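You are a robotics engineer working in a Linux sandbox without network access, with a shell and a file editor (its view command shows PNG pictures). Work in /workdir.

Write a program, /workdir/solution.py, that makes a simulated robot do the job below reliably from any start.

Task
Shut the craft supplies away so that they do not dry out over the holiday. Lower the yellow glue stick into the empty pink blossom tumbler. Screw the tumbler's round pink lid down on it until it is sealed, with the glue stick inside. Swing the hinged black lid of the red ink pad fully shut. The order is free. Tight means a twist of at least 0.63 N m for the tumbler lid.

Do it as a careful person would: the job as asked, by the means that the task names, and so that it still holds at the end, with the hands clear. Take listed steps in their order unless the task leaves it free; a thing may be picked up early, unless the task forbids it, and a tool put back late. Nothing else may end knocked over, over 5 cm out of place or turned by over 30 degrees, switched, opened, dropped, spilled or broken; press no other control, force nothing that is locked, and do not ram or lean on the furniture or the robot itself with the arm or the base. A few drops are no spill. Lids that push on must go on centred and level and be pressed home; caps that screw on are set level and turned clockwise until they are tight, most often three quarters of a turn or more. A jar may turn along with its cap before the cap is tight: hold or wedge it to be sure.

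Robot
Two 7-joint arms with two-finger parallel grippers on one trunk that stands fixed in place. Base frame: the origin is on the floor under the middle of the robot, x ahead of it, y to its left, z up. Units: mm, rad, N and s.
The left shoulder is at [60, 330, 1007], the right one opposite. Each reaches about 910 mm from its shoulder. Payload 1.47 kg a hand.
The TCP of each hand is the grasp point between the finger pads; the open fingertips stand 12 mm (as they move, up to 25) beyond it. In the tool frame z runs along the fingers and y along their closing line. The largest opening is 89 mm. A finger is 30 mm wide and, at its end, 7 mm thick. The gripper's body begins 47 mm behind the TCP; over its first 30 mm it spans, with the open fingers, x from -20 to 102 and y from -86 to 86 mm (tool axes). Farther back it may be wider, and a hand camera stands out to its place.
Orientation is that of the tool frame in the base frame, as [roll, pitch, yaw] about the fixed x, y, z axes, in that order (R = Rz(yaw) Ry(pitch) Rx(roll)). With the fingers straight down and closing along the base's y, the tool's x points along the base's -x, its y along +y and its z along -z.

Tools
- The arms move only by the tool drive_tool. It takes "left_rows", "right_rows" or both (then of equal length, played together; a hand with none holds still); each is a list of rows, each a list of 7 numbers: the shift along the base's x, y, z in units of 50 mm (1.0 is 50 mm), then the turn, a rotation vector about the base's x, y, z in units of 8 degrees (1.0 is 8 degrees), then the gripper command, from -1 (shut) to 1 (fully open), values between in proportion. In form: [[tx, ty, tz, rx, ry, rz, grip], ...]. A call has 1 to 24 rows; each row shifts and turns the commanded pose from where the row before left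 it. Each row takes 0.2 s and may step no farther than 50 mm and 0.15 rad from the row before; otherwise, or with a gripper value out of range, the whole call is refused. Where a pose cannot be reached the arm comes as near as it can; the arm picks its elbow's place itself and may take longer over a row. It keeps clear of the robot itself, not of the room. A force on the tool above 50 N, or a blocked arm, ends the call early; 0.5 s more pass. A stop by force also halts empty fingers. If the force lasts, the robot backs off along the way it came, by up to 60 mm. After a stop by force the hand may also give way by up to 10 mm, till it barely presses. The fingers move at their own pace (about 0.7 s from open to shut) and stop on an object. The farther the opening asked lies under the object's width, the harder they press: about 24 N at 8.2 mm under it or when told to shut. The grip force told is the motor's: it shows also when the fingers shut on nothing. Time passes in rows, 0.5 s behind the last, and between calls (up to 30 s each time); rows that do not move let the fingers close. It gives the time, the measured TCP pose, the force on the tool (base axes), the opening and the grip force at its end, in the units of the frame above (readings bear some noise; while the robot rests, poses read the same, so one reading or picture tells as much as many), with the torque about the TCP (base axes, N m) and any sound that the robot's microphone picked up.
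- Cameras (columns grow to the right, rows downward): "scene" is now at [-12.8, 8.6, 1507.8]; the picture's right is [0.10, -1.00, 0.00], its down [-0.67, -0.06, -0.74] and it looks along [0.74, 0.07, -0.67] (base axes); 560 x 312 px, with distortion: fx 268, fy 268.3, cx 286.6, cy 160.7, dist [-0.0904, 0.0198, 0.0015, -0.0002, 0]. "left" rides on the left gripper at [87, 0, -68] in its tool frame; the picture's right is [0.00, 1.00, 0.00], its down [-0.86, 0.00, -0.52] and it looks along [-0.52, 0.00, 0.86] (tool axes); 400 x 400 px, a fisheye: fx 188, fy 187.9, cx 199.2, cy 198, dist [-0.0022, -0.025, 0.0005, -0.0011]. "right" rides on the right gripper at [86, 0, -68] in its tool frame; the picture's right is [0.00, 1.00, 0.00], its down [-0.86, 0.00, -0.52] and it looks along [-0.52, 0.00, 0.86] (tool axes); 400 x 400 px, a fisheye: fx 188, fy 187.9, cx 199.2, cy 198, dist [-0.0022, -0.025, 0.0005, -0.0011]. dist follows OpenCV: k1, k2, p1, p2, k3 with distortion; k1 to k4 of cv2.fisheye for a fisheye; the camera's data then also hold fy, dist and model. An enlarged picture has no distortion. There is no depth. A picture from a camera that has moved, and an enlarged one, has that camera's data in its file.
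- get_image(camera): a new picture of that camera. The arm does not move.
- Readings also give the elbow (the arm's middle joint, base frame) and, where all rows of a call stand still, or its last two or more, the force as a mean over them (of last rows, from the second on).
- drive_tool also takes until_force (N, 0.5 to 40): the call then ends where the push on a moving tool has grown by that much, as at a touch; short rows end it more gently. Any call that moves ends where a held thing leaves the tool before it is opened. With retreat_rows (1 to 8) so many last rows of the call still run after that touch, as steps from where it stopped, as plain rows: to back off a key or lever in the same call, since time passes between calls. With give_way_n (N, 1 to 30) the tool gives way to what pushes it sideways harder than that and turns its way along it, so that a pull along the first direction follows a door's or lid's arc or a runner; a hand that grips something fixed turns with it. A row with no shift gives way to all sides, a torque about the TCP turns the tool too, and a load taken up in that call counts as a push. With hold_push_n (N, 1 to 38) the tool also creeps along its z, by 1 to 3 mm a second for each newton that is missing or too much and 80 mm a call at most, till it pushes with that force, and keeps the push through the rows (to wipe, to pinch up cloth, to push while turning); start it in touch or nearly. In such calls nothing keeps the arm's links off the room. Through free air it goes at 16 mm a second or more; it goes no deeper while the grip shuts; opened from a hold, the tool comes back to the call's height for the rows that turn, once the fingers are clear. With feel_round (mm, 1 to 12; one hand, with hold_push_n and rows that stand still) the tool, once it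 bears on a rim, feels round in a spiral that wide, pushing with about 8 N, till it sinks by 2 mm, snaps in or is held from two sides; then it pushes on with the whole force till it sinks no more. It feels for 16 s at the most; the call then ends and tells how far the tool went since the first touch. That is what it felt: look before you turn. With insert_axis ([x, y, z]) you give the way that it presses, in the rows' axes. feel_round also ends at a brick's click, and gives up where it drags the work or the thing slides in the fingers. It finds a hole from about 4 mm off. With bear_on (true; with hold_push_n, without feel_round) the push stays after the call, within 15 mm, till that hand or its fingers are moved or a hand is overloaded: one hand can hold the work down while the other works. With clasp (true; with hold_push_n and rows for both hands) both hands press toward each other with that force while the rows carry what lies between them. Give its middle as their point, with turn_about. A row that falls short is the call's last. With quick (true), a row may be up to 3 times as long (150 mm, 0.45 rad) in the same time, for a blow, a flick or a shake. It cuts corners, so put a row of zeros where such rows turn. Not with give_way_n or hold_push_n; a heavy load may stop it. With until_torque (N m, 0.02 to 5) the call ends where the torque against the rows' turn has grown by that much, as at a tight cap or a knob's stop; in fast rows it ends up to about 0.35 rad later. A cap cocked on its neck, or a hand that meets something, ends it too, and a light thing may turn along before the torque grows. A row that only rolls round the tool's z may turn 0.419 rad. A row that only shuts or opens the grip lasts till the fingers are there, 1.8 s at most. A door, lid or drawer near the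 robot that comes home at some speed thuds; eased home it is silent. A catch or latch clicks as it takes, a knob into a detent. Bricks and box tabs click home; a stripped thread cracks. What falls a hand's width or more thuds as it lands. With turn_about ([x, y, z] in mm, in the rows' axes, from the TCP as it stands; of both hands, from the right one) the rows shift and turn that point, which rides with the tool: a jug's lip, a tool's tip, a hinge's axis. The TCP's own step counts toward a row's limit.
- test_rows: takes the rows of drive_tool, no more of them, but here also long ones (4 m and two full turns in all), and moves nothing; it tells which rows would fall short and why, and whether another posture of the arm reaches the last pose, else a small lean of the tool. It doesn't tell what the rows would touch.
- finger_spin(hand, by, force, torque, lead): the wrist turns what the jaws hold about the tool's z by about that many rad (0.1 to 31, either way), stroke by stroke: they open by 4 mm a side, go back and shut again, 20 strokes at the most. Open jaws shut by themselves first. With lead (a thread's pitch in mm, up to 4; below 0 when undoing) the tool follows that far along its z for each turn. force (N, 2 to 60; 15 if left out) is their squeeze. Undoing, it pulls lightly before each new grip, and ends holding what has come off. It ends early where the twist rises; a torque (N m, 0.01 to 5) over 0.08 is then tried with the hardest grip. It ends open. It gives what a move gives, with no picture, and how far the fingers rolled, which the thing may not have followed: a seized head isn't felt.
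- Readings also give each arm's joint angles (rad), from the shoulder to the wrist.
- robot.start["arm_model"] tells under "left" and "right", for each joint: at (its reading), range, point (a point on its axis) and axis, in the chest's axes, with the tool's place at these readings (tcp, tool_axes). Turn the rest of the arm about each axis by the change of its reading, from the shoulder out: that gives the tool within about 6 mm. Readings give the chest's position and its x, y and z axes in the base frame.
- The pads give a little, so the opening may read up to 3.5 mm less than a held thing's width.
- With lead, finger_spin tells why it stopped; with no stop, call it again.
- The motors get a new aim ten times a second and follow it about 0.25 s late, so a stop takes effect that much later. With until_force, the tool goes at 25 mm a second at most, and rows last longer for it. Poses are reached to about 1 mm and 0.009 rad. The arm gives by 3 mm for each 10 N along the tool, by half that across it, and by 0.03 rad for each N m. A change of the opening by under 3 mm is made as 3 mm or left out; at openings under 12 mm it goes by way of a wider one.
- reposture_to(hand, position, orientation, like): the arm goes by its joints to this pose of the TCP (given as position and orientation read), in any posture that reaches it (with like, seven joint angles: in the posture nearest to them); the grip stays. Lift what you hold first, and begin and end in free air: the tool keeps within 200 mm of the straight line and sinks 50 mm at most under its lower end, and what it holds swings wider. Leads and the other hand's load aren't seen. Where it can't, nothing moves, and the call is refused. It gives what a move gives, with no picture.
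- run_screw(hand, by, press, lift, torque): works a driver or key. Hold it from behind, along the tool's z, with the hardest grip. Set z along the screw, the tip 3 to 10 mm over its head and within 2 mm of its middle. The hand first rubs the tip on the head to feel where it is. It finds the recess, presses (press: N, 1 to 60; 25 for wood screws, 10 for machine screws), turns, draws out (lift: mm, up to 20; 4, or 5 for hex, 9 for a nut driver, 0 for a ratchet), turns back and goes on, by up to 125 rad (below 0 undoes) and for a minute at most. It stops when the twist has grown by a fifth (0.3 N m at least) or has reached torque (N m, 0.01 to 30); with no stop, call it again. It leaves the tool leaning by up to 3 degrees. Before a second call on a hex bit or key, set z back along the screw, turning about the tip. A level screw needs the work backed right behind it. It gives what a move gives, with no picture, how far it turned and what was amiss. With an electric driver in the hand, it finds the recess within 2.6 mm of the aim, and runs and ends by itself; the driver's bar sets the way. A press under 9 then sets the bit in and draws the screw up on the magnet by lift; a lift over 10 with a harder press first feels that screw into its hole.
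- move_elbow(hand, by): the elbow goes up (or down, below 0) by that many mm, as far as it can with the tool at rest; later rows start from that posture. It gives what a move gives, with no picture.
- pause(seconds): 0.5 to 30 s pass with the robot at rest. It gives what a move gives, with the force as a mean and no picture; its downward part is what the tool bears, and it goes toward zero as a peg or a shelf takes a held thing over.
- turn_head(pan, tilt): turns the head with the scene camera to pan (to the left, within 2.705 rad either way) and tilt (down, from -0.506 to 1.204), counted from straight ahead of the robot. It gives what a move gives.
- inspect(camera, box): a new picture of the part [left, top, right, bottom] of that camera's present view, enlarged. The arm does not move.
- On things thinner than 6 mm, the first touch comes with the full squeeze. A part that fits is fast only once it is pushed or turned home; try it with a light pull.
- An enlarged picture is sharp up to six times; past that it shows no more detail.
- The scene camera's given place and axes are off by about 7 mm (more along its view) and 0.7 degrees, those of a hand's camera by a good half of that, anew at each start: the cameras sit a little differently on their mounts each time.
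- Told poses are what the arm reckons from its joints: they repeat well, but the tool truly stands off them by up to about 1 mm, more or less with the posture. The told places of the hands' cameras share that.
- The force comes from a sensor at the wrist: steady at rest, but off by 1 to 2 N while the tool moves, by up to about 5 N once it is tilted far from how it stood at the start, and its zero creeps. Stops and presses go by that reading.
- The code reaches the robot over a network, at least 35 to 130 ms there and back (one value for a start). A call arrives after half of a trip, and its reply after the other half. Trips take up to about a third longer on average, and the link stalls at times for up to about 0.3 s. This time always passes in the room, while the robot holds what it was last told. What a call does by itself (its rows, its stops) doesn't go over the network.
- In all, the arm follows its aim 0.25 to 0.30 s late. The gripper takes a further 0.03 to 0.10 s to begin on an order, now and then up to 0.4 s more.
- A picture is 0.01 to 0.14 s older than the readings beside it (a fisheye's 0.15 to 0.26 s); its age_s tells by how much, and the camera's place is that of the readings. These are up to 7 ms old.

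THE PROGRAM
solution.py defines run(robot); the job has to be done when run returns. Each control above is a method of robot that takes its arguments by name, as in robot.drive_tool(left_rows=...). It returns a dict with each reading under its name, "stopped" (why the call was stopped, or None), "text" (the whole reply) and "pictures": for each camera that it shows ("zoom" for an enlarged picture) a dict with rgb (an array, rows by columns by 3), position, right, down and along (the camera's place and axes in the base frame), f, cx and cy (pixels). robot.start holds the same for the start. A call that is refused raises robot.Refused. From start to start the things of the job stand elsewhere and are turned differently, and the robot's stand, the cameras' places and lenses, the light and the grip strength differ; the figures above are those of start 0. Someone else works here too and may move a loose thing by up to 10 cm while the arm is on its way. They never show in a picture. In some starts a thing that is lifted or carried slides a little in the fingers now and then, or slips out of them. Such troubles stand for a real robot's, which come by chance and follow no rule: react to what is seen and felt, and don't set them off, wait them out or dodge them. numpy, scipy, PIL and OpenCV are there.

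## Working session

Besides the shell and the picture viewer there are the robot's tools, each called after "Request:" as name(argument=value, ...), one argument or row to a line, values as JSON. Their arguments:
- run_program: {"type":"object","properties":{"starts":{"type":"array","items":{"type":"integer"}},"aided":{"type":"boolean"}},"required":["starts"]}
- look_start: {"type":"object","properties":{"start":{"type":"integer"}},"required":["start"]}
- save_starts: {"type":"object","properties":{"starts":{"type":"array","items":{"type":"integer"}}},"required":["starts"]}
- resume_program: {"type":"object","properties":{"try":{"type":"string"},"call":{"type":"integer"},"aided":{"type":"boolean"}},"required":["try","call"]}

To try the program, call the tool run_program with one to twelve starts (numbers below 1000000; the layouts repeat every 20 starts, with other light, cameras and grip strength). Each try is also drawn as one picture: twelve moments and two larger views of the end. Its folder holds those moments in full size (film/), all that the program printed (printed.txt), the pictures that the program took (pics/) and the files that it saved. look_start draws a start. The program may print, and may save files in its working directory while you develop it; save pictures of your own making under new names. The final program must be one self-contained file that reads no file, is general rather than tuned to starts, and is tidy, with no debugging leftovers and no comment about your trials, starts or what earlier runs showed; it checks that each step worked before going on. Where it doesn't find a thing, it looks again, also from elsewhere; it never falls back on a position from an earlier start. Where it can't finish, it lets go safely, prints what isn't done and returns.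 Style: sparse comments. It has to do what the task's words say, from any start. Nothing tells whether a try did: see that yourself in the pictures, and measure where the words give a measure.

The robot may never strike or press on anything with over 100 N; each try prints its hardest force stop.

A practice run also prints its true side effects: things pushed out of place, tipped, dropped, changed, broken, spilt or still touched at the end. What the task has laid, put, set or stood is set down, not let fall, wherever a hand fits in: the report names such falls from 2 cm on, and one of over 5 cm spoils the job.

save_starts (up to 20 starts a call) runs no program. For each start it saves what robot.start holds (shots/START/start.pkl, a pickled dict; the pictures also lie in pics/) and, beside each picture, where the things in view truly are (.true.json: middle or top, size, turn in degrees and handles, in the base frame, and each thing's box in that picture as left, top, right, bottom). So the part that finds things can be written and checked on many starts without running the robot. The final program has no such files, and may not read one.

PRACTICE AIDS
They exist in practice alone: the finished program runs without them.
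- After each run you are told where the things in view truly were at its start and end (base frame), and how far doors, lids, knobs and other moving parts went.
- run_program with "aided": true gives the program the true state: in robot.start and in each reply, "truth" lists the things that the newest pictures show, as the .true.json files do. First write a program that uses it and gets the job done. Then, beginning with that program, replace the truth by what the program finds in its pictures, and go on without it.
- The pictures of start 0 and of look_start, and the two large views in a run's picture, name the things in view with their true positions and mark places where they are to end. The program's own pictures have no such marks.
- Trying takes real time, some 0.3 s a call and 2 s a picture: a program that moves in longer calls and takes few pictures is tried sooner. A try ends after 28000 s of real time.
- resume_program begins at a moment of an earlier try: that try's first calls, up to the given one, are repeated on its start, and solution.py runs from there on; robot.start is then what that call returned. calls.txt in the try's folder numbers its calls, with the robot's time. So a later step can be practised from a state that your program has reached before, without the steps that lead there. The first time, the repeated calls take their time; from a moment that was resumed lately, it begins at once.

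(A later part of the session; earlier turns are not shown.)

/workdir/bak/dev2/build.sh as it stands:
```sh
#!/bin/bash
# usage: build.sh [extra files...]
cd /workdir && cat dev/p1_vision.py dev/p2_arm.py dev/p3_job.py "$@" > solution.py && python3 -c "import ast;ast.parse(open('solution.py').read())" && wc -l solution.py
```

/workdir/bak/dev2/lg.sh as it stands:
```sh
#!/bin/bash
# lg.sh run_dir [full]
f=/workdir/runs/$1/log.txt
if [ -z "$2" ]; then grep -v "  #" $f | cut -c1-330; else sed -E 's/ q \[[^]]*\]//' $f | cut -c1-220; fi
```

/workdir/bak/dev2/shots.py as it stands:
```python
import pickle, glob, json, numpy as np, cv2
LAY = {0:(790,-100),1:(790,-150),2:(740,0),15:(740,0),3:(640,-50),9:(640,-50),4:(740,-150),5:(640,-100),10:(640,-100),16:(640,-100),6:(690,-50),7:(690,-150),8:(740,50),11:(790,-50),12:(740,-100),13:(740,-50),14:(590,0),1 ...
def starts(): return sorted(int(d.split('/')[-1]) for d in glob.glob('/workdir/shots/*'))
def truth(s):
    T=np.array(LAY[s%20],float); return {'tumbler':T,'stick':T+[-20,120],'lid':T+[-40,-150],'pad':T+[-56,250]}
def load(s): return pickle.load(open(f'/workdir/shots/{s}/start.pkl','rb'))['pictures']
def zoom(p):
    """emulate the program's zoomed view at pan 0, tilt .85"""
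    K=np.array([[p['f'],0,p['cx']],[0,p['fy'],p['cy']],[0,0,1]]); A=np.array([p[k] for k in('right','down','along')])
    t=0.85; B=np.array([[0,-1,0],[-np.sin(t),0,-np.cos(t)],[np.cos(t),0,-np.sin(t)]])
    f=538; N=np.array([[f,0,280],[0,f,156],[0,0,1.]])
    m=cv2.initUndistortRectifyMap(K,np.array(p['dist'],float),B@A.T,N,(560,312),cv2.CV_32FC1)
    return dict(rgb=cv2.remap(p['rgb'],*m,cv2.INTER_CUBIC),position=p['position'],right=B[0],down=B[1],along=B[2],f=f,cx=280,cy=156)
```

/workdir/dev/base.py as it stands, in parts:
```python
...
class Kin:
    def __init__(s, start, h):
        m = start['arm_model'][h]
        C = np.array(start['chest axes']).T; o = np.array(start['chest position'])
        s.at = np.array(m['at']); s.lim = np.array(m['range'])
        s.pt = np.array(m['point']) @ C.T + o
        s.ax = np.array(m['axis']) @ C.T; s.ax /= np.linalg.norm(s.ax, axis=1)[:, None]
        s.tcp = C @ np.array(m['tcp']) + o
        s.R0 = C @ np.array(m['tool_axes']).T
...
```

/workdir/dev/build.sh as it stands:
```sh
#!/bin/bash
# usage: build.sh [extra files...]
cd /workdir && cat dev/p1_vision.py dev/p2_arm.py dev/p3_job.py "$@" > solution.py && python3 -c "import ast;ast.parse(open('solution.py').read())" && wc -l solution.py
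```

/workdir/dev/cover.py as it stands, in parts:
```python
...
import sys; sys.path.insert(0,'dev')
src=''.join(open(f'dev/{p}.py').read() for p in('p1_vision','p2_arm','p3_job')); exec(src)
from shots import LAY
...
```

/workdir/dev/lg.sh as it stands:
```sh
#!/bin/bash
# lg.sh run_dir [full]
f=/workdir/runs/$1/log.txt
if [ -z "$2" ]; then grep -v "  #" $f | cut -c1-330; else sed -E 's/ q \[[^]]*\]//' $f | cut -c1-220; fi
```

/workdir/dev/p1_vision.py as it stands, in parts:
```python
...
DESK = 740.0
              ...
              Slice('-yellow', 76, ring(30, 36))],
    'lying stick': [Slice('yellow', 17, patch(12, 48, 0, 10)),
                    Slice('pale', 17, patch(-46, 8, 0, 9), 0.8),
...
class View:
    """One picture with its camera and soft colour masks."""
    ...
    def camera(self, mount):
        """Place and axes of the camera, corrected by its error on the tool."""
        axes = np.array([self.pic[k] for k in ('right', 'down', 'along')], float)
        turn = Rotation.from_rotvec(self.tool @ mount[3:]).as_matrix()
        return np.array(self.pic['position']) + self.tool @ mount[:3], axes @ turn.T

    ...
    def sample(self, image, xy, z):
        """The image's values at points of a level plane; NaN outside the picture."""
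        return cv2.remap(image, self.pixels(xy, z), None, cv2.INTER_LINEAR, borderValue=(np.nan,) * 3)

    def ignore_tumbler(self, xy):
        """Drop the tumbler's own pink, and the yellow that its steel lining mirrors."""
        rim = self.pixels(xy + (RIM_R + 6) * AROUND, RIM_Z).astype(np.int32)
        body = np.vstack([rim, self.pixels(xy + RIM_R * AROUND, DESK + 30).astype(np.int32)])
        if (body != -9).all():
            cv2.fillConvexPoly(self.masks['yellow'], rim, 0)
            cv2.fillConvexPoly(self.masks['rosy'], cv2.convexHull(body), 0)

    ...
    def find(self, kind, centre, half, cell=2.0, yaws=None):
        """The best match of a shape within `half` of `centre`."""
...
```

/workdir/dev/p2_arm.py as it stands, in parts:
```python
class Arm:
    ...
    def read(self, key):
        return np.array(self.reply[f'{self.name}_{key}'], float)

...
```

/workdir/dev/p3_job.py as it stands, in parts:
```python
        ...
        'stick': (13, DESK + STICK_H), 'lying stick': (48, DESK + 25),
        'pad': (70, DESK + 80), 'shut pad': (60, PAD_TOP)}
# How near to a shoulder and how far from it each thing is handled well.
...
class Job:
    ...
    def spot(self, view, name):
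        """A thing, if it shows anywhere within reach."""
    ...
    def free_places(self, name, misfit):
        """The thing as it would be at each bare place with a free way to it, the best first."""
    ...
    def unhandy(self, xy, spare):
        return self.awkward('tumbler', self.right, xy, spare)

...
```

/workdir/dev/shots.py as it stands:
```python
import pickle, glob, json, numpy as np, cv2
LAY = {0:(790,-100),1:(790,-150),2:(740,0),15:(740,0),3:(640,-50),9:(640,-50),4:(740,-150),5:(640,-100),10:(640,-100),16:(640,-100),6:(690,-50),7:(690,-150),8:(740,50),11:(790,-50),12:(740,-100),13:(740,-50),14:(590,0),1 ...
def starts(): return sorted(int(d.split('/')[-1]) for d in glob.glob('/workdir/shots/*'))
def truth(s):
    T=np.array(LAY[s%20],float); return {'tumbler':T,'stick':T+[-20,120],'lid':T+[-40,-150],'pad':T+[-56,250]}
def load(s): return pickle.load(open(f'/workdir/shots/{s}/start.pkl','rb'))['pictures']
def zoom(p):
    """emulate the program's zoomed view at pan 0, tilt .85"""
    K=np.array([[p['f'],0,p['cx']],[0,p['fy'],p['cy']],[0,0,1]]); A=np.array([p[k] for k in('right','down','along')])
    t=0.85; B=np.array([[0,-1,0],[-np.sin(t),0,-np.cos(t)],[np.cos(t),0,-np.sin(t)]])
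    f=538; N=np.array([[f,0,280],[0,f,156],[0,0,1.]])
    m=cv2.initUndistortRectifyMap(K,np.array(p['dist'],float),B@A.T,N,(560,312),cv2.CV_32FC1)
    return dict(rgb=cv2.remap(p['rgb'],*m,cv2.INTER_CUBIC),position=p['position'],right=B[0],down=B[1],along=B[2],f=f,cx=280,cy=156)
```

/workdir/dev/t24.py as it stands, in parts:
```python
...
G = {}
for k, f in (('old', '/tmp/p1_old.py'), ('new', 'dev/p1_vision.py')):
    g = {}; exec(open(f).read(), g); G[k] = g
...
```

View /workdir/runs/041_start1110/film.png

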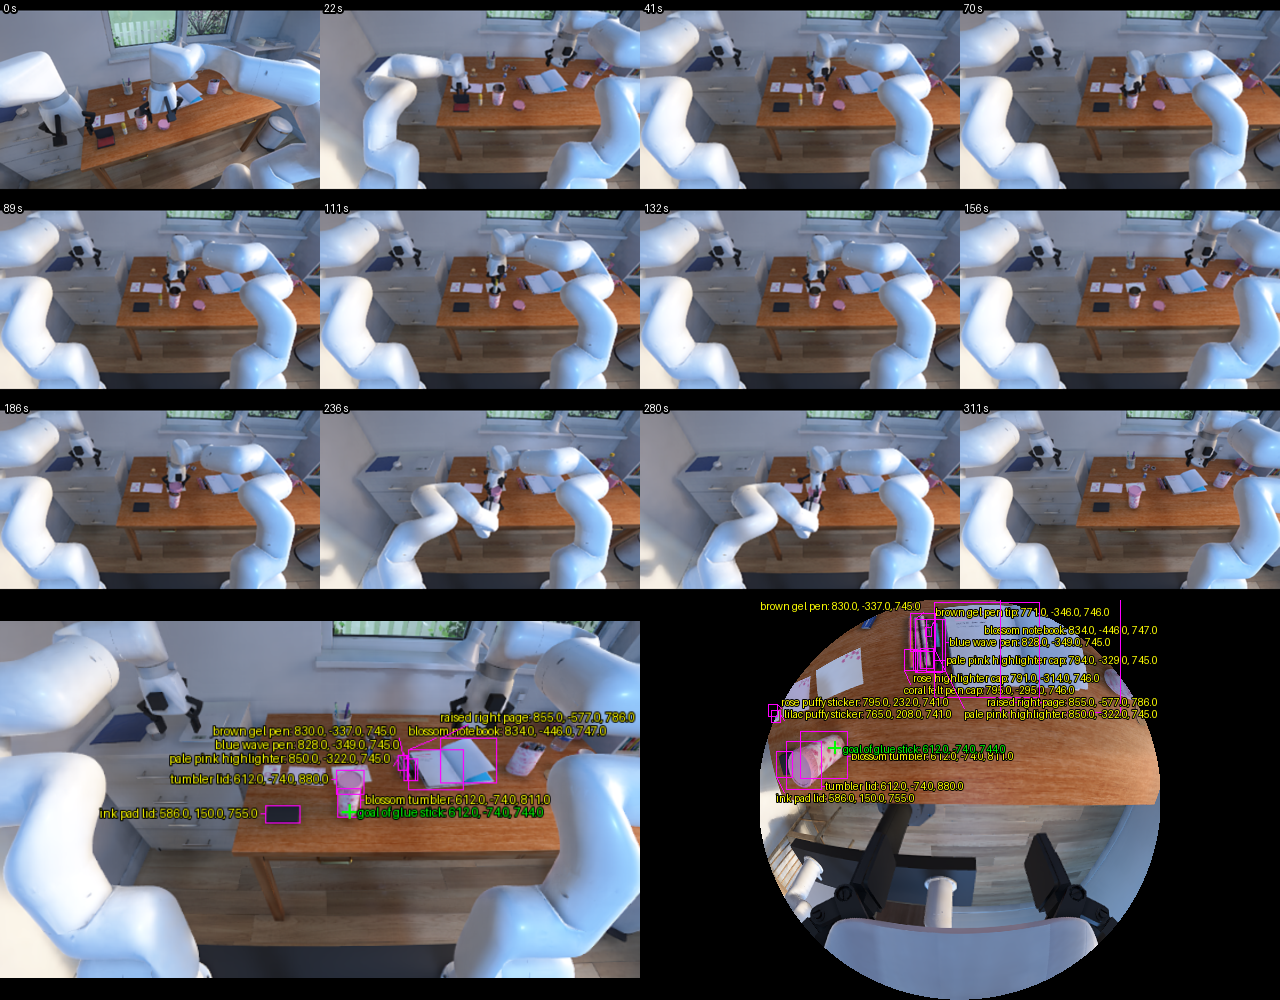

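```bash
cd /workdir; for r in 041_start311 041_start1138 041_start1035; do echo == $r; dev/lg.sh $r full | grep -E "until_force': 5.0.*stopped|close capped|grasp lid" | cut -c1-150; done; grep -h -oE "F \[[^]]*\]" runs/04[01]*/log.txt | tr -d 'F[],' | awk '{m=sqrt($1*$1+$2*$2+$3*$3); if(m>x)x=m} END{print "max F",x}'
```

```text
== 041_start311
 178.7 grasp lid right [ 749.3 -200.8  758.1] yaw 0.19 lean 0.10 open 89
 193.5   #113 r driv 15 {'until_force': 5.0} [659.2, -61.0, 901.0] [3.14, -0.1, 0.19] F [-0.6, -0.2, 0.4] Tz 0.0 w 86.1 24.4 stopped in row 9 (
 200.3   #118 r driv 12 {'until_force': 5.0} [658.1, -62.8, 890.9] [-3.14, -0.1, 0.19] F [-0.6, -0.3, 0.5] Tz 0.0 w 86.1 23.8 stopped in row 9 (
 228.5 look right close capped tumbler [662.7 -61.4] s=0.90 err=[2.7 0.6]
 270.1   #148 r driv 15 {'until_force': 5.0} [661.9, -58.9, 903.6] [-3.14, 0.0, 3.02] F [-0.6, 0.3, 1.2] Tz -0.02 w 88.8 0.3 stopped in row 10 
 277.4   #153 r driv 12 {'until_force': 5.0} [661.7, -60.5, 894.9] [-3.14, 0.0, 3.02] F [-0.8, -0.2, 1.0] Tz -0.03 w 88.8 0.1 stopped in row 11 
== 041_start1138
 203.8 grasp lid right [ 549.6 -300.3  756.7] yaw 0.06 lean 0.00 open 89
 218.7   #125 r driv 15 {'until_force': 5.0} [588.7, -150.1, 903.7] [-3.14, -0.0, 0.06] F [-0.2, 0.2, 0.1] Tz 0.01 w 86.1 25.6 stopped in row 7 (
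 225.7   #131 r driv 14 {'until_force': 5.0} [588.3, -152.0, 905.3] [-3.14, -0.0, 0.07] F [0.4, -0.4, 0.8] Tz 0.0 w 86.1 25.4 stopped in row 5 (
 232.8   #137 r driv 15 {'until_force': 5.0} [586.5, -149.7, 905.2] [-3.14, 0.0, 0.06] F [-0.1, -0.1, 0.9] Tz 0.0 w 86.1 25.5 stopped in row 6 (
 240.0   #142 r driv 15 {'until_force': 5.0} [588.1, -149.4, 895.3] [-3.14, 0.0, 0.06] F [-0.5, -0.2, 0.1] Tz 0.01 w 86.1 26.0 stopped in row 11 
 267.0 look right close capped tumbler [ 587.5 -152.6] s=0.73 err=[ 0.5 -0.6]
== 041_start1035
 152.2 grasp lid right [ 699.5 -150.3  756.7] yaw 0.27 lean 0.00 open 89
 165.9   #104 r driv 15 {'until_force': 5.0} [630.3, -0.4, 899.4] [3.14, -0.0, 0.27] F [-0.2, -0.1, -0.3] Tz 0.0 w 86.7 27.2 stopped in row 8 (
 172.6   #110 r driv 12 {'until_force': 5.0} [629.7, -2.5, 899.6] [-3.14, -0.0, 0.27] F [-0.4, -0.3, 0.5] Tz -0.01 w 86.7 28.0 stopped in row 6 (
 179.5   #115 r driv 12 {'until_force': 5.0} [629.1, -1.2, 889.9] [-3.14, -0.0, 0.27] F [-1.0, -0.3, 0.9] Tz -0.02 w 86.7 27.4 stopped in row 11 
 207.9 look right close capped tumbler [628.8  -2.5] s=0.85 err=[-0.2 -0.5]
max F 15.5531
```

```bash
cd /workdir; dev/build.sh; grep -n "truth\|open(\|LOG" solution.py; tail -12 solution.py; cp solution.py bak/final1.py; md5sum solution.py
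```

```text
1065 solution.py
                self.failed, self.trying = self.failed + self.trying, []
        return False


def run(robot):
    job = Job(robot)
    done = {'shutting the ink pad': job.attempt(job.shut_pad),
            'stowing the glue stick': job.attempt(job.stow_stick)}
    done['sealing the tumbler'] = done['stowing the glue stick'] and job.attempt(job.seal)
    done['clearing the hands'] = job.attempt(job.clear_hands)
    missing = [name for name, ok in done.items() if not ok]
    print('Not done: ' + ', '.join(missing) if missing else 'All done.')
80d0302f77d3ed938514d287d06e54ec  solution.py
```

Request:
run_program(
  starts=[2000,2021,2042,2063,2084,2105,2126,2147,2168,2189],
)

```text
start 2000: the program ran to its end; ended at 283 s after 155 calls; force stops 0; side effects: none; picture: runs/042_start2000/film.png
truly, at the start (base frame, mm): glue stick middle [770.0, 20.0, 788.0], turned -90.0 degrees; tumbler top [790.0, -100.0, 744.0], turned -90.0 degrees; blossom tumbler middle [790.0, -100.0, 811.0], turned -90.0 degrees; ink pad lid middle [784.0, 150.0, 784.0], turned to 100.6 degrees (shut 0.0, open 180.0)
truly, at the end (base frame, mm): glue stick middle [670.0, -87.0, 792.0], turned -94.0 degrees; tumbler top [676.0, -91.0, 744.0], turned -94.0 degrees; blossom tumbler middle [676.0, -91.0, 811.0], turned -94.0 degrees; ink pad lid middle [735.0, 149.0, 755.0], turned to -0.0 degrees (shut 0.0, open 180.0); tumbler lid middle [676.0, -91.0, 880.0], turned -78.0 degrees; ink pad middle [736.0, 149.0, 747.0], turned -90.0 degrees
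truly, parts that move: ink pad lid turns from 0 (shut) to 180 (open) degrees: 100.6 at the start, -0 to 100.6 on the way, -0 at the end; left desk drawer slides from 0 (shut) to 330 (open) mm: 0 at the start, 0 to 0 on the way, 0 at the end; brown gel pen tip slides from 0 (shut) to 4 (open) mm: -0 at the start, -0 to -0 on the way, -0 at the end; brown gel pen clip turns from 0 (shut) to 12 (open) degrees: -0 at the start, -0 to -0 on the way, -0 at the end
stow_stick: the tumbler is not where it was seen
The lid took 338 degrees and 0.86 N m.
All done.

start 2021: the program ran to its end; ended at 273 s after 164 calls; force stops 0; side effects: none; picture: runs/042_start2021/film.png
truly, at the start (base frame, mm): glue stick middle [770.0, -30.0, 788.0], turned -90.0 degrees; tumbler top [790.0, -150.0, 744.0], turned -90.0 degrees; blossom tumbler middle [790.0, -150.0, 811.0], turned -90.0 degrees; ink pad lid middle [784.0, 100.0, 784.0], turned to 100.6 degrees (shut 0.0, open 180.0)
truly, at the end (base frame, mm): glue stick middle [678.0, -134.0, 792.0], turned -113.0 degrees; tumbler top [691.0, -133.0, 744.0], turned -96.0 degrees; blossom tumbler middle [691.0, -133.0, 811.0], turned -96.0 degrees; ink pad lid middle [735.0, 100.0, 755.0], turned to -0.0 degrees (shut 0.0, open 180.0); tumbler lid middle [691.0, -133.0, 880.0], turned -85.0 degrees
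truly, parts that move: ink pad lid turns from 0 (shut) to 180 (open) degrees: 100.6 at the start, -0 to 100.6 on the way, -0 at the end; left desk drawer slides from 0 (shut) to 330 (open) mm: 0 at the start, 0 to 0 on the way, 0 at the end; brown gel pen tip slides from 0 (shut) to 4 (open) mm: -0 at the start, -0 to -0 on the way, -0 at the end; brown gel pen clip turns from 0 (shut) to 12 (open) degrees: -0 at the start, -0 to -0 on the way, -0 at the end
The lid took 341 degrees and 0.86 N m.
All done.

start 2042: the program ran to its end; ended at 286 s after 161 calls; force stops 0; side effects: none; picture: runs/042_start2042/film.png
truly, at the start (base frame, mm): glue stick middle [720.0, 120.0, 788.0], turned -90.0 degrees; tumbler top [740.0, 0.0, 744.0], turned -90.0 degrees; blossom tumbler middle [740.0, 0.0, 811.0], turned -90.0 degrees; ink pad lid middle [734.0, 250.0, 784.0], turned to 100.6 degrees (shut 0.0, open 180.0)
truly, at the end (base frame, mm): glue stick middle [648.0, -32.0, 792.0], turned -121.0 degrees; tumbler top [644.0, -29.0, 744.0], turned -90.0 degrees; blossom tumbler middle [644.0, -29.0, 811.0], turned -90.0 degrees; ink pad lid middle [685.0, 250.0, 755.0], turned to -0.0 degrees (shut 0.0, open 180.0); ink pad middle [686.0, 250.0, 747.0], turned -90.0 degrees; tumbler lid middle [644.0, -29.0, 880.0], turned -78.0 degrees; lilac puffy sticker middle [865.0, 308.0, 741.0], turned -90.0 degrees; rose puffy sticker middle [895.0, 332.0, 741.0], turned -90.0 degrees; brown gel pen tip middle [871.0, -246.0, 746.0], slid to -0.0 (shut 0.0, open 4.0); sticker sheet middle [900.0, 320.0, 740.0], turned -90.0 degrees
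truly, parts that move: ink pad lid turns from 0 (shut) to 180 (open) degrees: 100.6 at the start, -0 to 100.6 on the way, -0 at the end; left desk drawer slides from 0 (shut) to 330 (open) mm: 0 at the start, 0 to 0 on the way, 0 at the end; brown gel pen tip slides from 0 (shut) to 4 (open) mm: -0 at the start, -0 to -0 on the way, -0 at the end; brown gel pen clip turns from 0 (shut) to 12 (open) degrees: -0 at the start, -0 to -0 on the way, -0 at the end
stow_stick: the stick is not where it was seen
The lid took 339 degrees and 0.86 N m.
All done.

start 2063: the program ran to its end; ended at 228 s after 128 calls; force stops 0; side effects: none; picture: runs/042_start2063/film.png
truly, at the start (base frame, mm): glue stick middle [620.0, 70.0, 788.0], turned -90.0 degrees; blossom tumbler middle [640.0, -50.0, 811.0], turned -90.0 degrees; ink pad lid middle [634.0, 200.0, 784.0], turned to 100.6 degrees (shut 0.0, open 180.0)
truly, at the end (base frame, mm): glue stick middle [645.0, -52.0, 792.0], turned -99.0 degrees; tumbler top [639.0, -48.0, 744.0], turned -92.0 degrees; blossom tumbler middle [639.0, -48.0, 811.0], turned -92.0 degrees; ink pad lid middle [585.0, 199.0, 755.0], turned to -0.0 degrees (shut 0.0, open 180.0); brown gel pen tip middle [771.0, -296.0, 746.0], slid to -0.0 (shut 0.0, open 4.0); ink pad middle [586.0, 199.0, 747.0], turned -90.0 degrees; lilac puffy sticker middle [765.0, 258.0, 741.0], turned -90.0 degrees; pale pink highlighter cap middle [794.0, -279.0, 745.0], turned -82.0 degrees; raised right page middle [855.0, -527.0, 786.0], its own corners [[743.0, -483.0, 753.0], [764.0, -608.0, 802.0], [966.0, -576.0, 802.0], [948.0, -451.0, 753.0]], 96% lying open; blossom notebook middle [834.0, -396.0, 747.0], turned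 -81.0 degrees; rose highlighter cap middle [791.0, -264.0, 746.0], turned -83.0 degrees; rose puffy sticker middle [795.0, 282.0, 741.0], turned -90.0 degrees; tumbler lid middle [639.0, -48.0, 880.0], turned -77.0 degrees; sticker sheet middle [800.0, 270.0, 740.0], turned -90.0 degrees; coral felt pen cap middle [795.0, -245.0, 746.0], turned -87.0 degrees; blue wave pen middle [828.0, -299.0, 745.0], turned -84.0 degrees
truly, parts that move: ink pad lid turns from 0 (shut) to 180 (open) degrees: 100.6 at the start, -0 to 100.6 on the way, -0 at the end; notebook cover turns from 0 (shut) to 180 (open) degrees: 180 at the start, 180 to 180 on the way, 180 at the end; left desk drawer slides from 0 (shut) to 330 (open) mm: 0 at the start, 0 to 0 on the way, 0 at the end; brown gel pen tip slides from 0 (shut) to 4 (open) mm: -0 at the start, -0 to -0 on the way, -0 at the end; brown gel pen clip turns from 0 (shut) to 12 (open) degrees: -0 at the start, -0 to -0 on the way, -0 at the end
The lid took 339 degrees and 0.97 N m.
All done.

start 2084: the program ran to its end; ended at 247 s after 168 calls; force stops 0; side effects: none; picture: runs/042_start2084/film.png
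truly, at the start (base frame, mm): glue stick middle [720.0, -30.0, 788.0], turned -90.0 degrees; tumbler top [740.0, -150.0, 744.0], turned -90.0 degrees; blossom tumbler middle [740.0, -150.0, 811.0], turned -90.0 degrees; ink pad lid middle [734.0, 100.0, 784.0], turned to 100.6 degrees (shut 0.0, open 180.0)
truly, at the end (base frame, mm): glue stick middle [720.0, -30.0, 788.0], turned -90.0 degrees; tumbler top [629.0, -60.0, 744.0], turned -89.0 degrees; blossom tumbler middle [629.0, -60.0, 811.0], turned -89.0 degrees; ink pad lid middle [686.0, 98.0, 755.0], turned to -0.0 degrees (shut 0.0, open 180.0); tumbler lid middle [700.0, -300.0, 751.0], turned -90.0 degrees; brown gel pen tip middle [871.0, -396.0, 746.0], slid to -0.0 (shut 0.0, open 4.0); rose highlighter cap middle [891.0, -364.0, 746.0], turned -83.0 degrees; pale pink highlighter cap middle [894.0, -379.0, 745.0], turned -82.0 degrees; coral felt pen cap middle [895.0, -345.0, 746.0], turned -87.0 degrees
truly, parts that move: ink pad lid turns from 0 (shut) to 180 (open) degrees: 100.6 at the start, -0 to 100.6 on the way, -0 at the end; left desk drawer slides from 0 (shut) to 330 (open) mm: 0 at the start, 0 to 0 on the way, 0 at the end; brown gel pen tip slides from 0 (shut) to 4 (open) mm: -0 at the start, -0 to -0 on the way, -0 at the end; turquoise gel pen button slides from 0 (shut) to 5 (open) mm: -0 at the start, -0 to -0 on the way, -0 at the end
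stow_stick: the stick is not where it was seen
stow_stick: the stick is not where it was seen
stow_stick: the stick is not where it was seen
stow_stick: the stick is not where it was seen
stow_stick: the stick is not where it was seen
stow_stick: the stick is not where it was seen
stow_stick: the stick is not where it was seen
stow_stick: the stick is not where it was seen
stow_stick: the stick is not where it was seen
stow_stick: the stick is not where it was seen
stow_stick: the stick is not where it was seen
stow_stick: the stick is not where it was seen
Not done: stowing the glue stick, sealing the tumbler

start 2105: the program ran to its end; ended at 232 s after 127 calls; force stops 0; side effects: none; picture: runs/042_start2105/film.png
truly, at the start (base frame, mm): glue stick middle [620.0, 20.0, 788.0], turned -90.0 degrees; blossom tumbler middle [640.0, -100.0, 811.0], turned -90.0 degrees; ink pad lid middle [634.0, 150.0, 784.0], turned to 100.6 degrees (shut 0.0, open 180.0)
truly, at the end (base frame, mm): glue stick middle [644.0, -105.0, 792.0], turned -103.0 degrees; tumbler top [641.0, -99.0, 744.0], turned -95.0 degrees; blossom tumbler middle [641.0, -99.0, 811.0], turned -95.0 degrees; ink pad lid middle [585.0, 149.0, 755.0], turned to -0.0 degrees (shut 0.0, open 180.0); tumbler lid middle [641.0, -99.0, 880.0], turned -87.0 degrees; brown gel pen tip middle [771.0, -346.0, 746.0], slid to -0.0 (shut 0.0, open 4.0); pale pink highlighter cap middle [794.0, -329.0, 745.0], turned -82.0 degrees; rose highlighter cap middle [791.0, -314.0, 746.0], turned -83.0 degrees; coral felt pen cap middle [795.0, -295.0, 746.0], turned -87.0 degrees; blue wave pen middle [828.0, -349.0, 745.0], turned -84.0 degrees; blossom notebook middle [834.0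, -446.0, 747.0], turned -81.0 degrees; brown gel pen middle [830.0, -337.0, 745.0], turned -81.0 degrees; raised right page middle [855.0, -577.0, 786.0], its own corners [[742.0, -533.0, 753.0], [764.0, -658.0, 802.0], [966.0, -627.0, 802.0], [948.0, -501.0, 753.0]], 96% lying open; lilac puffy sticker middle [765.0, 208.0, 741.0], turned -90.0 degrees; rose puffy sticker middle [795.0, 232.0, 741.0], turned -90.0 degrees; pale pink highlighter middle [850.0, -322.0, 745.0], turned -82.0 degrees
truly, parts that move: ink pad lid turns from 0 (shut) to 180 (open) degrees: 100.6 at the start, -0 to 100.6 on the way, -0 at the end; left desk drawer slides from 0 (shut) to 330 (open) mm: 0 at the start, 0 to 0 on the way, 0 at the end; brown gel pen tip slides from 0 (shut) to 4 (open) mm: -0 at the start, -0 to -0 on the way, -0 at the end; brown gel pen clip turns from 0 (shut) to 12 (open) degrees: -0 at the start, -0 to -0 on the way, -0 at the end
The lid took 340 degrees and 0.91 N m.
All done.

start 2126: the program ran to its end; ended at 293 s after 164 calls; force stops 0; side effects: none; picture: runs/042_start2126/film.png
truly, at the start (base frame, mm): glue stick middle [670.0, 70.0, 788.0], turned -90.0 degrees; tumbler top [690.0, -50.0, 744.0], turned -90.0 degrees; blossom tumbler middle [690.0, -50.0, 811.0], turned -90.0 degrees; ink pad lid middle [684.0, 200.0, 784.0], turned to 100.6 degrees (shut 0.0, open 180.0)
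truly, at the end (base frame, mm): glue stick middle [619.0, -81.0, 792.0], turned -105.0 degrees; tumbler top [614.0, -74.0, 744.0], turned -94.0 degrees; blossom tumbler middle [614.0, -74.0, 811.0], turned -94.0 degrees; ink pad lid middle [636.0, 199.0, 755.0], turned to -0.0 degrees (shut 0.0, open 180.0); tumbler lid middle [614.0, -74.0, 880.0], turned -81.0 degrees; ink pad middle [636.0, 199.0, 747.0], turned -90.0 degrees; brown gel pen tip middle [821.0, -296.0, 746.0], slid to -0.0 (shut 0.0, open 4.0); lilac puffy sticker middle [815.0, 258.0, 741.0], turned -90.0 degrees; pale pink highlighter cap middle [844.0, -279.0, 745.0], turned -82.0 degrees; rose highlighter cap middle [841.0, -264.0, 746.0], turned -83.0 degrees; rose puffy sticker middle [845.0, 282.0, 741.0], turned -90.0 degrees; blossom notebook middle [884.0, -396.0, 747.0], turned -81.0 degrees; raised right page middle [905.0, -527.0, 786.0], its own corners [[792.0, -483.0, 753.0], [814.0, -608.0, 802.0], [1016.0, -577.0, 802.0], [998.0, -451.0, 753.0]], 96% lying open; coral felt pen cap middle [845.0, -245.0, 746.0], turned -87.0 degrees; sticker sheet middle [850.0, 270.0, 740.0], turned -90.0 degrees; blue wave pen middle [878.0, -299.0, 745.0], turned -84.0 degrees
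truly, parts that move: ink pad lid turns from 0 (shut) to 180 (open) degrees: 100.6 at the start, -0 to 100.6 on the way, -0 at the end; left desk drawer slides from 0 (shut) to 330 (open) mm: 0 at the start, 0 to 0 on the way, 0 at the end; brown gel pen tip slides from 0 (shut) to 4 (open) mm: -0 at the start, -0 to -0 on the way, -0 at the end; brown gel pen clip turns from 0 (shut) to 12 (open) degrees: -0 at the start, -0 to -0 on the way, -0 at the end
stow_stick: the tumbler is not where it was seen
The lid took 338 degrees and 0.88 N m.
All done.

start 2147: the program ran to its end; ended at 219 s after 118 calls; force stops 0; side effects: none; picture: runs/042_start2147/film.png
truly, at the start (base frame, mm): glue stick middle [670.0, -30.0, 788.0], turned -90.0 degrees; tumbler top [690.0, -150.0, 744.0], turned -90.0 degrees; blossom tumbler middle [690.0, -150.0, 811.0], turned -90.0 degrees; ink pad lid middle [684.0, 100.0, 784.0], turned to 100.6 degrees (shut 0.0, open 180.0)
truly, at the end (base frame, mm): glue stick middle [688.0, -151.0, 792.0], turned -144.0 degrees; tumbler top [690.0, -149.0, 744.0], turned -95.0 degrees; blossom tumbler middle [690.0, -149.0, 811.0], turned -95.0 degrees; ink pad lid middle [635.0, 99.0, 755.0], turned to -0.0 degrees (shut 0.0, open 180.0); tumbler lid middle [690.0, -149.0, 880.0], turned -84.0 degrees; brown gel pen tip middle [821.0, -396.0, 746.0], slid to -0.0 (shut 0.0, open 4.0); rose highlighter cap middle [841.0, -364.0, 746.0], turned -83.0 degrees; pale pink highlighter cap middle [844.0, -379.0, 745.0], turned -82.0 degrees; coral felt pen cap middle [845.0, -345.0, 746.0], turned -87.0 degrees; blue wave pen middle [878.0, -399.0, 745.0], turned -84.0 degrees; brown gel pen middle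 [880.0, -387.0, 745.0], turned -81.0 degrees; blossom notebook middle [884.0, -496.0, 747.0], turned -81.0 degrees; rose highlighter middle [897.0, -357.0, 745.0], turned -83.0 degrees; pale pink highlighter middle [900.0, -372.0, 745.0], turned -82.0 degrees; brown gel pen clip middle [916.0, -385.0, 748.0], turned to -0.0 degrees (shut 0.0, open 12.0); coral felt pen middle [901.0, -342.0, 745.0], turned -87.0 degrees
truly, parts that move: ink pad lid turns from 0 (shut) to 180 (open) degrees: 100.6 at the start, -0 to 100.6 on the way, -0 at the end; blue wave pen clip turns from 0 (shut) to 12 (open) degrees: -0 at the start, -0 to -0 on the way, -0 at the end; left desk drawer slides from 0 (shut) to 330 (open) mm: 0 at the start, 0 to 0 on the way, 0 at the end; brown gel pen tip slides from 0 (shut) to 4 (open) mm: -0 at the start, -0 to -0 on the way, -0 at the end; brown gel pen clip turns from 0 (shut) to 12 (open) degrees: -0 at the start, -0 to -0 on the way, -0 at the end
The lid took 341 degrees and 0.87 N m.
All done.

start 2168: the program ran to its end; ended at 336 s after 187 calls; force stops 0; side effects: none; picture: runs/042_start2168/film.png
truly, at the start (base frame, mm): glue stick middle [720.0, 170.0, 788.0], turned -90.0 degrees; tumbler top [740.0, 50.0, 744.0], turned -90.0 degrees; blossom tumbler middle [740.0, 50.0, 811.0], turned -90.0 degrees; ink pad lid middle [734.0, 300.0, 784.0], turned to 100.6 degrees (shut 0.0, open 180.0)
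truly, at the end (base frame, mm): glue stick middle [621.0, 40.0, 792.0], turned -84.0 degrees; tumbler top [619.0, 30.0, 744.0], turned -135.0 degrees; blossom tumbler middle [619.0, 30.0, 811.0], turned -135.0 degrees; ink pad lid middle [686.0, 300.0, 755.0], turned to -0.0 degrees (shut 0.0, open 180.0); ink pad middle [687.0, 300.0, 747.0], turned -90.0 degrees; tumbler lid middle [619.0, 30.0, 880.0], turned -119.0 degrees; lilac puffy sticker middle [865.0, 358.0, 741.0], turned -90.0 degrees; rose puffy sticker middle [895.0, 382.0, 741.0], turned -90.0 degrees; sticker sheet middle [900.0, 370.0, 740.0], turned -90.0 degrees; raised right page middle [955.0, -427.0, 786.0], its own corners [[843.0, -383.0, 753.0], [864.0, -508.0, 802.0], [1066.0, -477.0, 802.0], [1048.0, -351.0, 753.0]], 96% lying open
truly, parts that move: ink pad lid turns from 0 (shut) to 180 (open) degrees: 100.6 at the start, -0 to 100.6 on the way, -0 at the end; left desk drawer slides from 0 (shut) to 330 (open) mm: 0 at the start, 0 to 0 on the way, 0 at the end; kitchen scale tare button slides from 0 (shut) to 2 (open) mm: -0 at the start, -0 to -0 on the way, -0 at the end; brown gel pen tip slides from 0 (shut) to 4 (open) mm: -0 at the start, -0 to -0 on the way, -0 at the end; brown gel pen clip turns from 0 (shut) to 12 (open) degrees: -0 at the start, -0 to -0 on the way, -0 at the end
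stow_stick: the tumbler is not where it was seen
stow_stick: the tumbler is not where it was seen
The lid took 339 degrees and 0.83 N m.
All done.

start 2189: the program ran to its end; ended at 246 s after 134 calls; force stops 0; side effects: none; picture: runs/042_start2189/film.png
truly, at the start (base frame, mm): glue stick middle [620.0, 70.0, 788.0], turned -90.0 degrees; tumbler top [640.0, -50.0, 744.0], turned -90.0 degrees; blossom tumbler middle [640.0, -50.0, 811.0], turned -90.0 degrees; ink pad lid middle [634.0, 200.0, 784.0], turned to 100.6 degrees (shut 0.0, open 180.0); tumbler lid middle [600.0, -200.0, 751.0], turned -90.0 degrees
truly, at the end (base frame, mm): glue stick middle [645.0, -56.0, 792.0], turned -107.0 degrees; tumbler top [640.0, -50.0, 744.0], turned -93.0 degrees; blossom tumbler middle [640.0, -50.0, 811.0], turned -93.0 degrees; ink pad lid middle [585.0, 200.0, 755.0], turned to -0.0 degrees (shut 0.0, open 180.0); brown gel pen tip middle [771.0, -296.0, 746.0], slid to -0.0 (shut 0.0, open 4.0); ink pad middle [586.0, 200.0, 747.0], turned -90.0 degrees; pale pink highlighter cap middle [794.0, -279.0, 745.0], turned -82.0 degrees; lilac puffy sticker middle [765.0, 258.0, 741.0], turned -90.0 degrees; blossom notebook middle [834.0, -396.0, 747.0], turned -81.0 degrees; raised right page middle [855.0, -527.0, 786.0], its own corners [[742.0, -483.0, 753.0], [764.0, -608.0, 802.0], [966.0, -577.0, 802.0], [948.0, -451.0, 753.0]], 96% lying open; rose highlighter cap middle [791.0, -264.0, 746.0], turned -83.0 degrees; rose puffy sticker middle [795.0, 282.0, 741.0], turned -90.0 degrees; tumbler lid middle [640.0, -50.0, 880.0], turned -77.0 degrees; coral felt pen cap middle [795.0, -245.0, 746.0], turned -87.0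 degrees; blue wave pen middle [828.0, -299.0, 745.0], turned -84.0 degrees; sticker sheet middle [800.0, 270.0, 740.0], turned -90.0 degrees
truly, parts that move: ink pad lid turns from 0 (shut) to 180 (open) degrees: 100.6 at the start, -0 to 100.6 on the way, -0 at the end; notebook cover turns from 0 (shut) to 180 (open) degrees: 180 at the start, 180 to 180 on the way, 180 at the end; left desk drawer slides from 0 (shut) to 330 (open) mm: 0 at the start, 0 to 0 on the way, 0 at the end; brown gel pen tip slides from 0 (shut) to 4 (open) mm: -0 at the start, -0 to -0 on the way, -0 at the end; brown gel pen clip turns from 0 (shut) to 12 (open) degrees: -0 at the start, -0 to -0 on the way, -0 at the end
The lid took 339 degrees and 0.87 N m.
All done.
```

```bash
cd /workdir; ls runs/042_start2084/pics | grep png | head -24 | tr '\n' ' '; python3 - <<'E'
import json, glob, numpy as np, cv2
from PIL import Image
g={}; exec(open('dev/p1_vision.py').read(), g)
np.set_printoptions(precision=1,suppress=True)
def load(f):
    p = json.load(open(f[:-3] + 'json')); p['rgb'] = np.array(Image.open(f).convert('RGB')); return p
fs=sorted(glob.glob('runs/042_start2084/pics/*.png'))
sc=[f for f in fs if 'zoom' in f and load(f)['position'][2]>1300]
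print()
for f in sc[:5]:
    v=g['View'](load(f)); T=v.find('tumbler',np.array([660.,0]),(300,520),4.0); v.ignore_tumbler(T.xy)
    print(f[-12:],T.xy,round(T.score,2),[(k,(s:=v.find(k,np.array([660.,0]),(300,520),4.0)).xy,round(s.score,2),round(np.degrees(s.yaw))) for k in ('stick','lying stick')])
i=fs.index(sc[3]); j=fs.index(sc[4]); hs=fs[i+1:j]; print(hs)
for f in hs:
    p=load(f); v=g['View'](p); print(f[-13:],p['position'],[(k,(s:=v.find(k,np.array([720.,-30]),110)).xy,round(s.score,2)) for k in ('stick','lying stick')])
M=Image.new('RGB',(1520,624)); M.paste(Image.open(sc[3]).resize((1120,624),Image.BICUBIC),(0,0)); M.paste(Image.open(hs[-1]),(1120,0)); M.save('pics/f2084.png')
E
```

```text
000_left.png 000_right.png 000_scene.png 005_zoom.png 007_left.png 010_left.png 021_left.png 026_zoom.png 028_right.png 032_zoom.png 034_zoom.png 037_zoom.png 038_zoom.png 057_zoom.png 061_right.png 063_zoom.png 066_right.png 069_zoom.png 072_right.png 074_zoom.png 077_right.png 080_zoom.png 084_right.png 087_zoom.png 
005_zoom.png [ 748. -164.] 0.91 [('stick', array([736., -44.]), 0.84, 0), ('lying stick', array([760., -44.]), 0.54, -4)]
026_zoom.png [ 748. -164.] 0.92 [('stick', array([736., -44.]), 0.83, 0), ('lying stick', array([758., -44.]), 0.53, -4)]
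057_zoom.png [632. -72.] 0.88 [('stick', array([744., -40.]), 0.05, 0), ('lying stick', array([844., -48.]), 0.38, -186)]
069_zoom.png [632. -72.] 0.89 [('stick', array([744., -40.]), 0.05, 0), ('lying stick', array([844., -48.]), 0.38, -186)]
080_zoom.png [632. -72.] 0.88 [('stick', array([744., -40.]), 0.05, 0), ('lying stick', array([844., -48.]), 0.38, -186)]
['runs/042_start2084/pics/072_right.png', 'runs/042_start2084/pics/074_zoom.png', 'runs/042_start2084/pics/077_right.png']
072_right.png [711.8, -35.5, 1018.5] [('stick', array([720., -26.]), 0.98), ('lying stick', array([692., -34.]), 0.19)]
/074_zoom.png [708.8, -22.2, 1008.1] [('stick', array([720., -28.]), 0.83), ('lying stick', array([694., -38.]), 0.2)]
077_right.png [820.1, -46.1, 1058.9] [('stick', array([720., -28.]), 0.83), ('lying stick', array([668., -40.]), 0.4)]
```

View /workdir/pics/f2084.png

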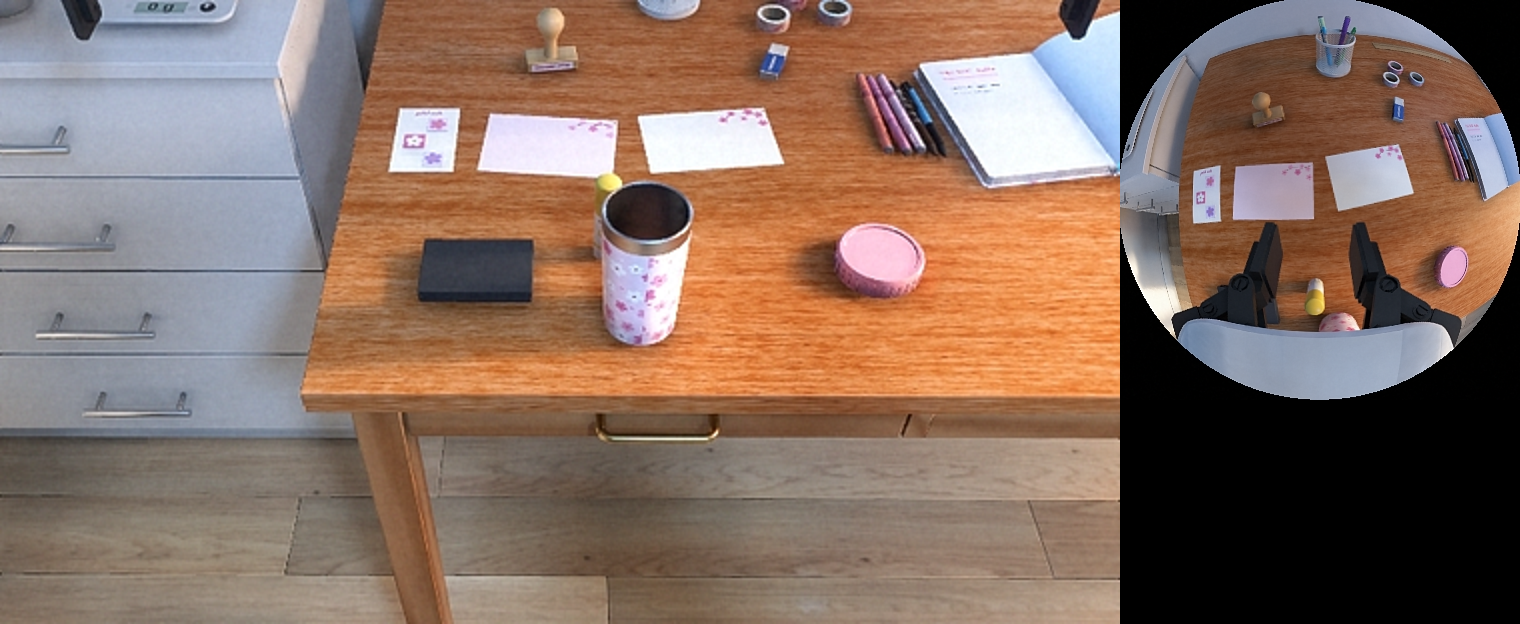

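```bash
cd /workdir; cat > dev/t25.py <<'E'
import json, glob, sys, numpy as np, cv2
from PIL import Image
exec(''.join(open(f'dev/{p}.py').read() for p in ('p1_vision','p2_arm','p3_job')))
np.set_printoptions(precision=1,suppress=True)
def load(f):
    p = json.load(open(f[:-3] + 'json')); p['rgb'] = np.array(Image.open(f).convert('RGB')); return p
class R: start={'chest position':[0,0,1007]}
def job_at(f):
    j=Job(R); j.scene=View(load(f)); j.things={}
    for n in j.kinds: j.things[n]=j.spot(j.scene,n)
    if j.things['pad'] is None: j.things['pad']=j.scene.find('shut pad',j.things['tumbler'].xy+[-56,250],120,4.0)
    return j
if __name__=='__main__':
    j=job_at('runs/042_start2084/pics/026_zoom.png'); j.things['tumbler']=j.things['tumbler']._replace(xy=np.array([740.,-150]))
    print({n:t.xy for n,t in j.things.items()})
    print([p.xy for p in j.free_places('tumbler',lambda xy:j.unhandy(xy,16))[:8]])
    v=j.scene
    Image.fromarray(np.hstack([v.pic['rgb'],np.repeat((v.masks['wood']*255).astype(np.uint8)[...,None],3,2)])).save('pics/w.png')
E
python3 dev/t25.py
```

```text
{'tumbler': array([ 740., -150.]), 'stick': array([736., -44.]), 'lid': array([ 708., -312.]), 'pad': array([696.,  86.])}
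[array([630., -60.]), array([615., -60.]), array([ 615., -105.]), array([615., -45.]), array([630., -75.]), array([ 630., -105.]), array([630., -90.]), array([615., -75.])]
```

View /workdir/pics/w.png

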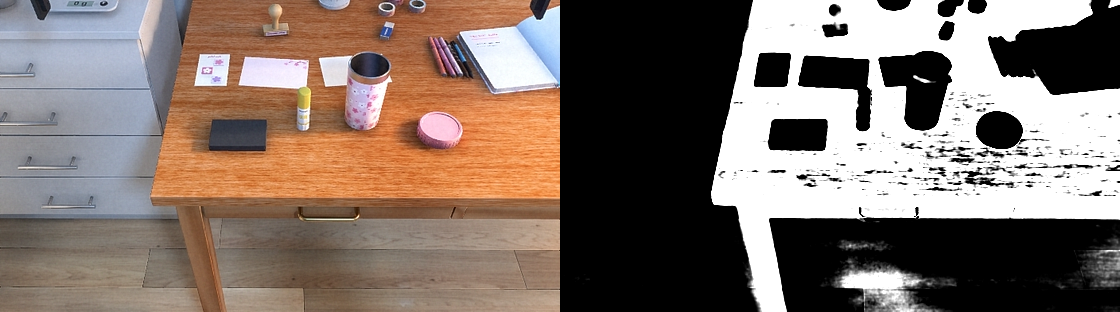

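```bash
cd /workdir; cat > dev/t26.py <<'E'
import sys; sys.path.insert(0,'dev')
from t25 import *
from shots import LAY
def ab(rgb,sig):
    log=np.log(cv2.GaussianBlur(rgb.astype(np.float32),(0,0),sig)+6); a,b=log[...,0]-log[...,1],log[...,2]-log[...,1]
    w=(abs(a-.47)<.2)&(abs(b+.36)<.22); return a-np.median(a[w])+.45,b-np.median(b[w])-.32
rows=[]
for run in sorted(glob.glob('runs/039*')+glob.glob('runs/04*')):
    fs=[f for f in sorted(glob.glob(run+'/pics/*zoom.png'))]
    if not fs: continue
    s=int(run.split('start')[1]); T=np.array(LAY[s%20],float); v=View(load(fs[0]))
    desk=T+np.mgrid[-190:-100:3.,-250:250:3.].reshape(2,-1).T; floor=T+np.mgrid[-380:-310:3.,-250:200:3.].reshape(2,-1).T
    a,b=ab(v.pic['rgb'],0.7); out=[]
    for pts in (desk,floor):
        A,B,W=(v.sample(m,pts[None],DESK)[0] for m in (a,b,v.masks['wood']))
        out+=[np.nanmean(W),*np.nanpercentile(A,[1,99]),*np.nanpercentile(B,[1,99])]
    rows.append((s,*out))
np.set_printoptions(precision=2,suppress=True,linewidth=150)
R=np.array(rows); print('start | desk wood a1 a99 b1 b99 | floor ...'); print(R[R[:,1].argsort()][:7]); print(R[(-R[:,6]).argsort()][:5]); print(np.median(R,0))
E
python3 dev/t26.py 2>&1 | grep -v Warn
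```

```text
  out+=[np.nanmean(W),*np.nanpercentile(A,[1,99]),*np.nanpercentile(B,[1,99])]
  return _nanquantile_unchecked(
start | desk wood a1 a99 b1 b99 | floor ...
[[ 306.      0.87    0.31    0.64   -0.65    0.03    0.11    0.09    0.28   -0.13    0.02]
 [2084.      0.88    0.39    0.62   -0.65   -0.28    0.14    0.09    0.29   -0.17    0.01]
 [1110.      0.92    0.4     0.62   -0.6    -0.31     nan     nan     nan     nan     nan]
 [2147.      0.94    0.43    0.63   -0.61   -0.34    0.21    0.12    0.29   -0.16   -0.03]
 [1138.      0.95    0.38    0.62   -0.59   -0.32     nan     nan     nan     nan     nan]
 [   1.      0.96    0.38    0.6    -0.58   -0.28    0.05    0.1     0.27   -0.11    0.02]
 [ 311.      0.97    0.36    0.62   -0.57   -0.3     0.17    0.1     0.31   -0.15   -0.01]]
[[1057.      0.99    0.31    0.58   -0.52   -0.29    0.39    0.14    0.37   -0.19   -0.  ]
 [2042.      1.      0.34    0.54   -0.48   -0.24    0.36    0.09    0.37   -0.23   -0.02]
 [ 313.      1.      0.35    0.56   -0.48   -0.24    0.31    0.08    0.34   -0.19   -0.02]
 [2168.      0.97    0.27    0.57   -0.56   -0.24    0.31    0.1     0.47   -0.31    0.  ]
 [2126.      1.      0.39    0.6    -0.52   -0.26    0.3     0.1     0.34   -0.18   -0.01]]
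[664.5    1.     0.37   0.6   -0.5   -0.25    nan    nan    nan    nan    nan]
```

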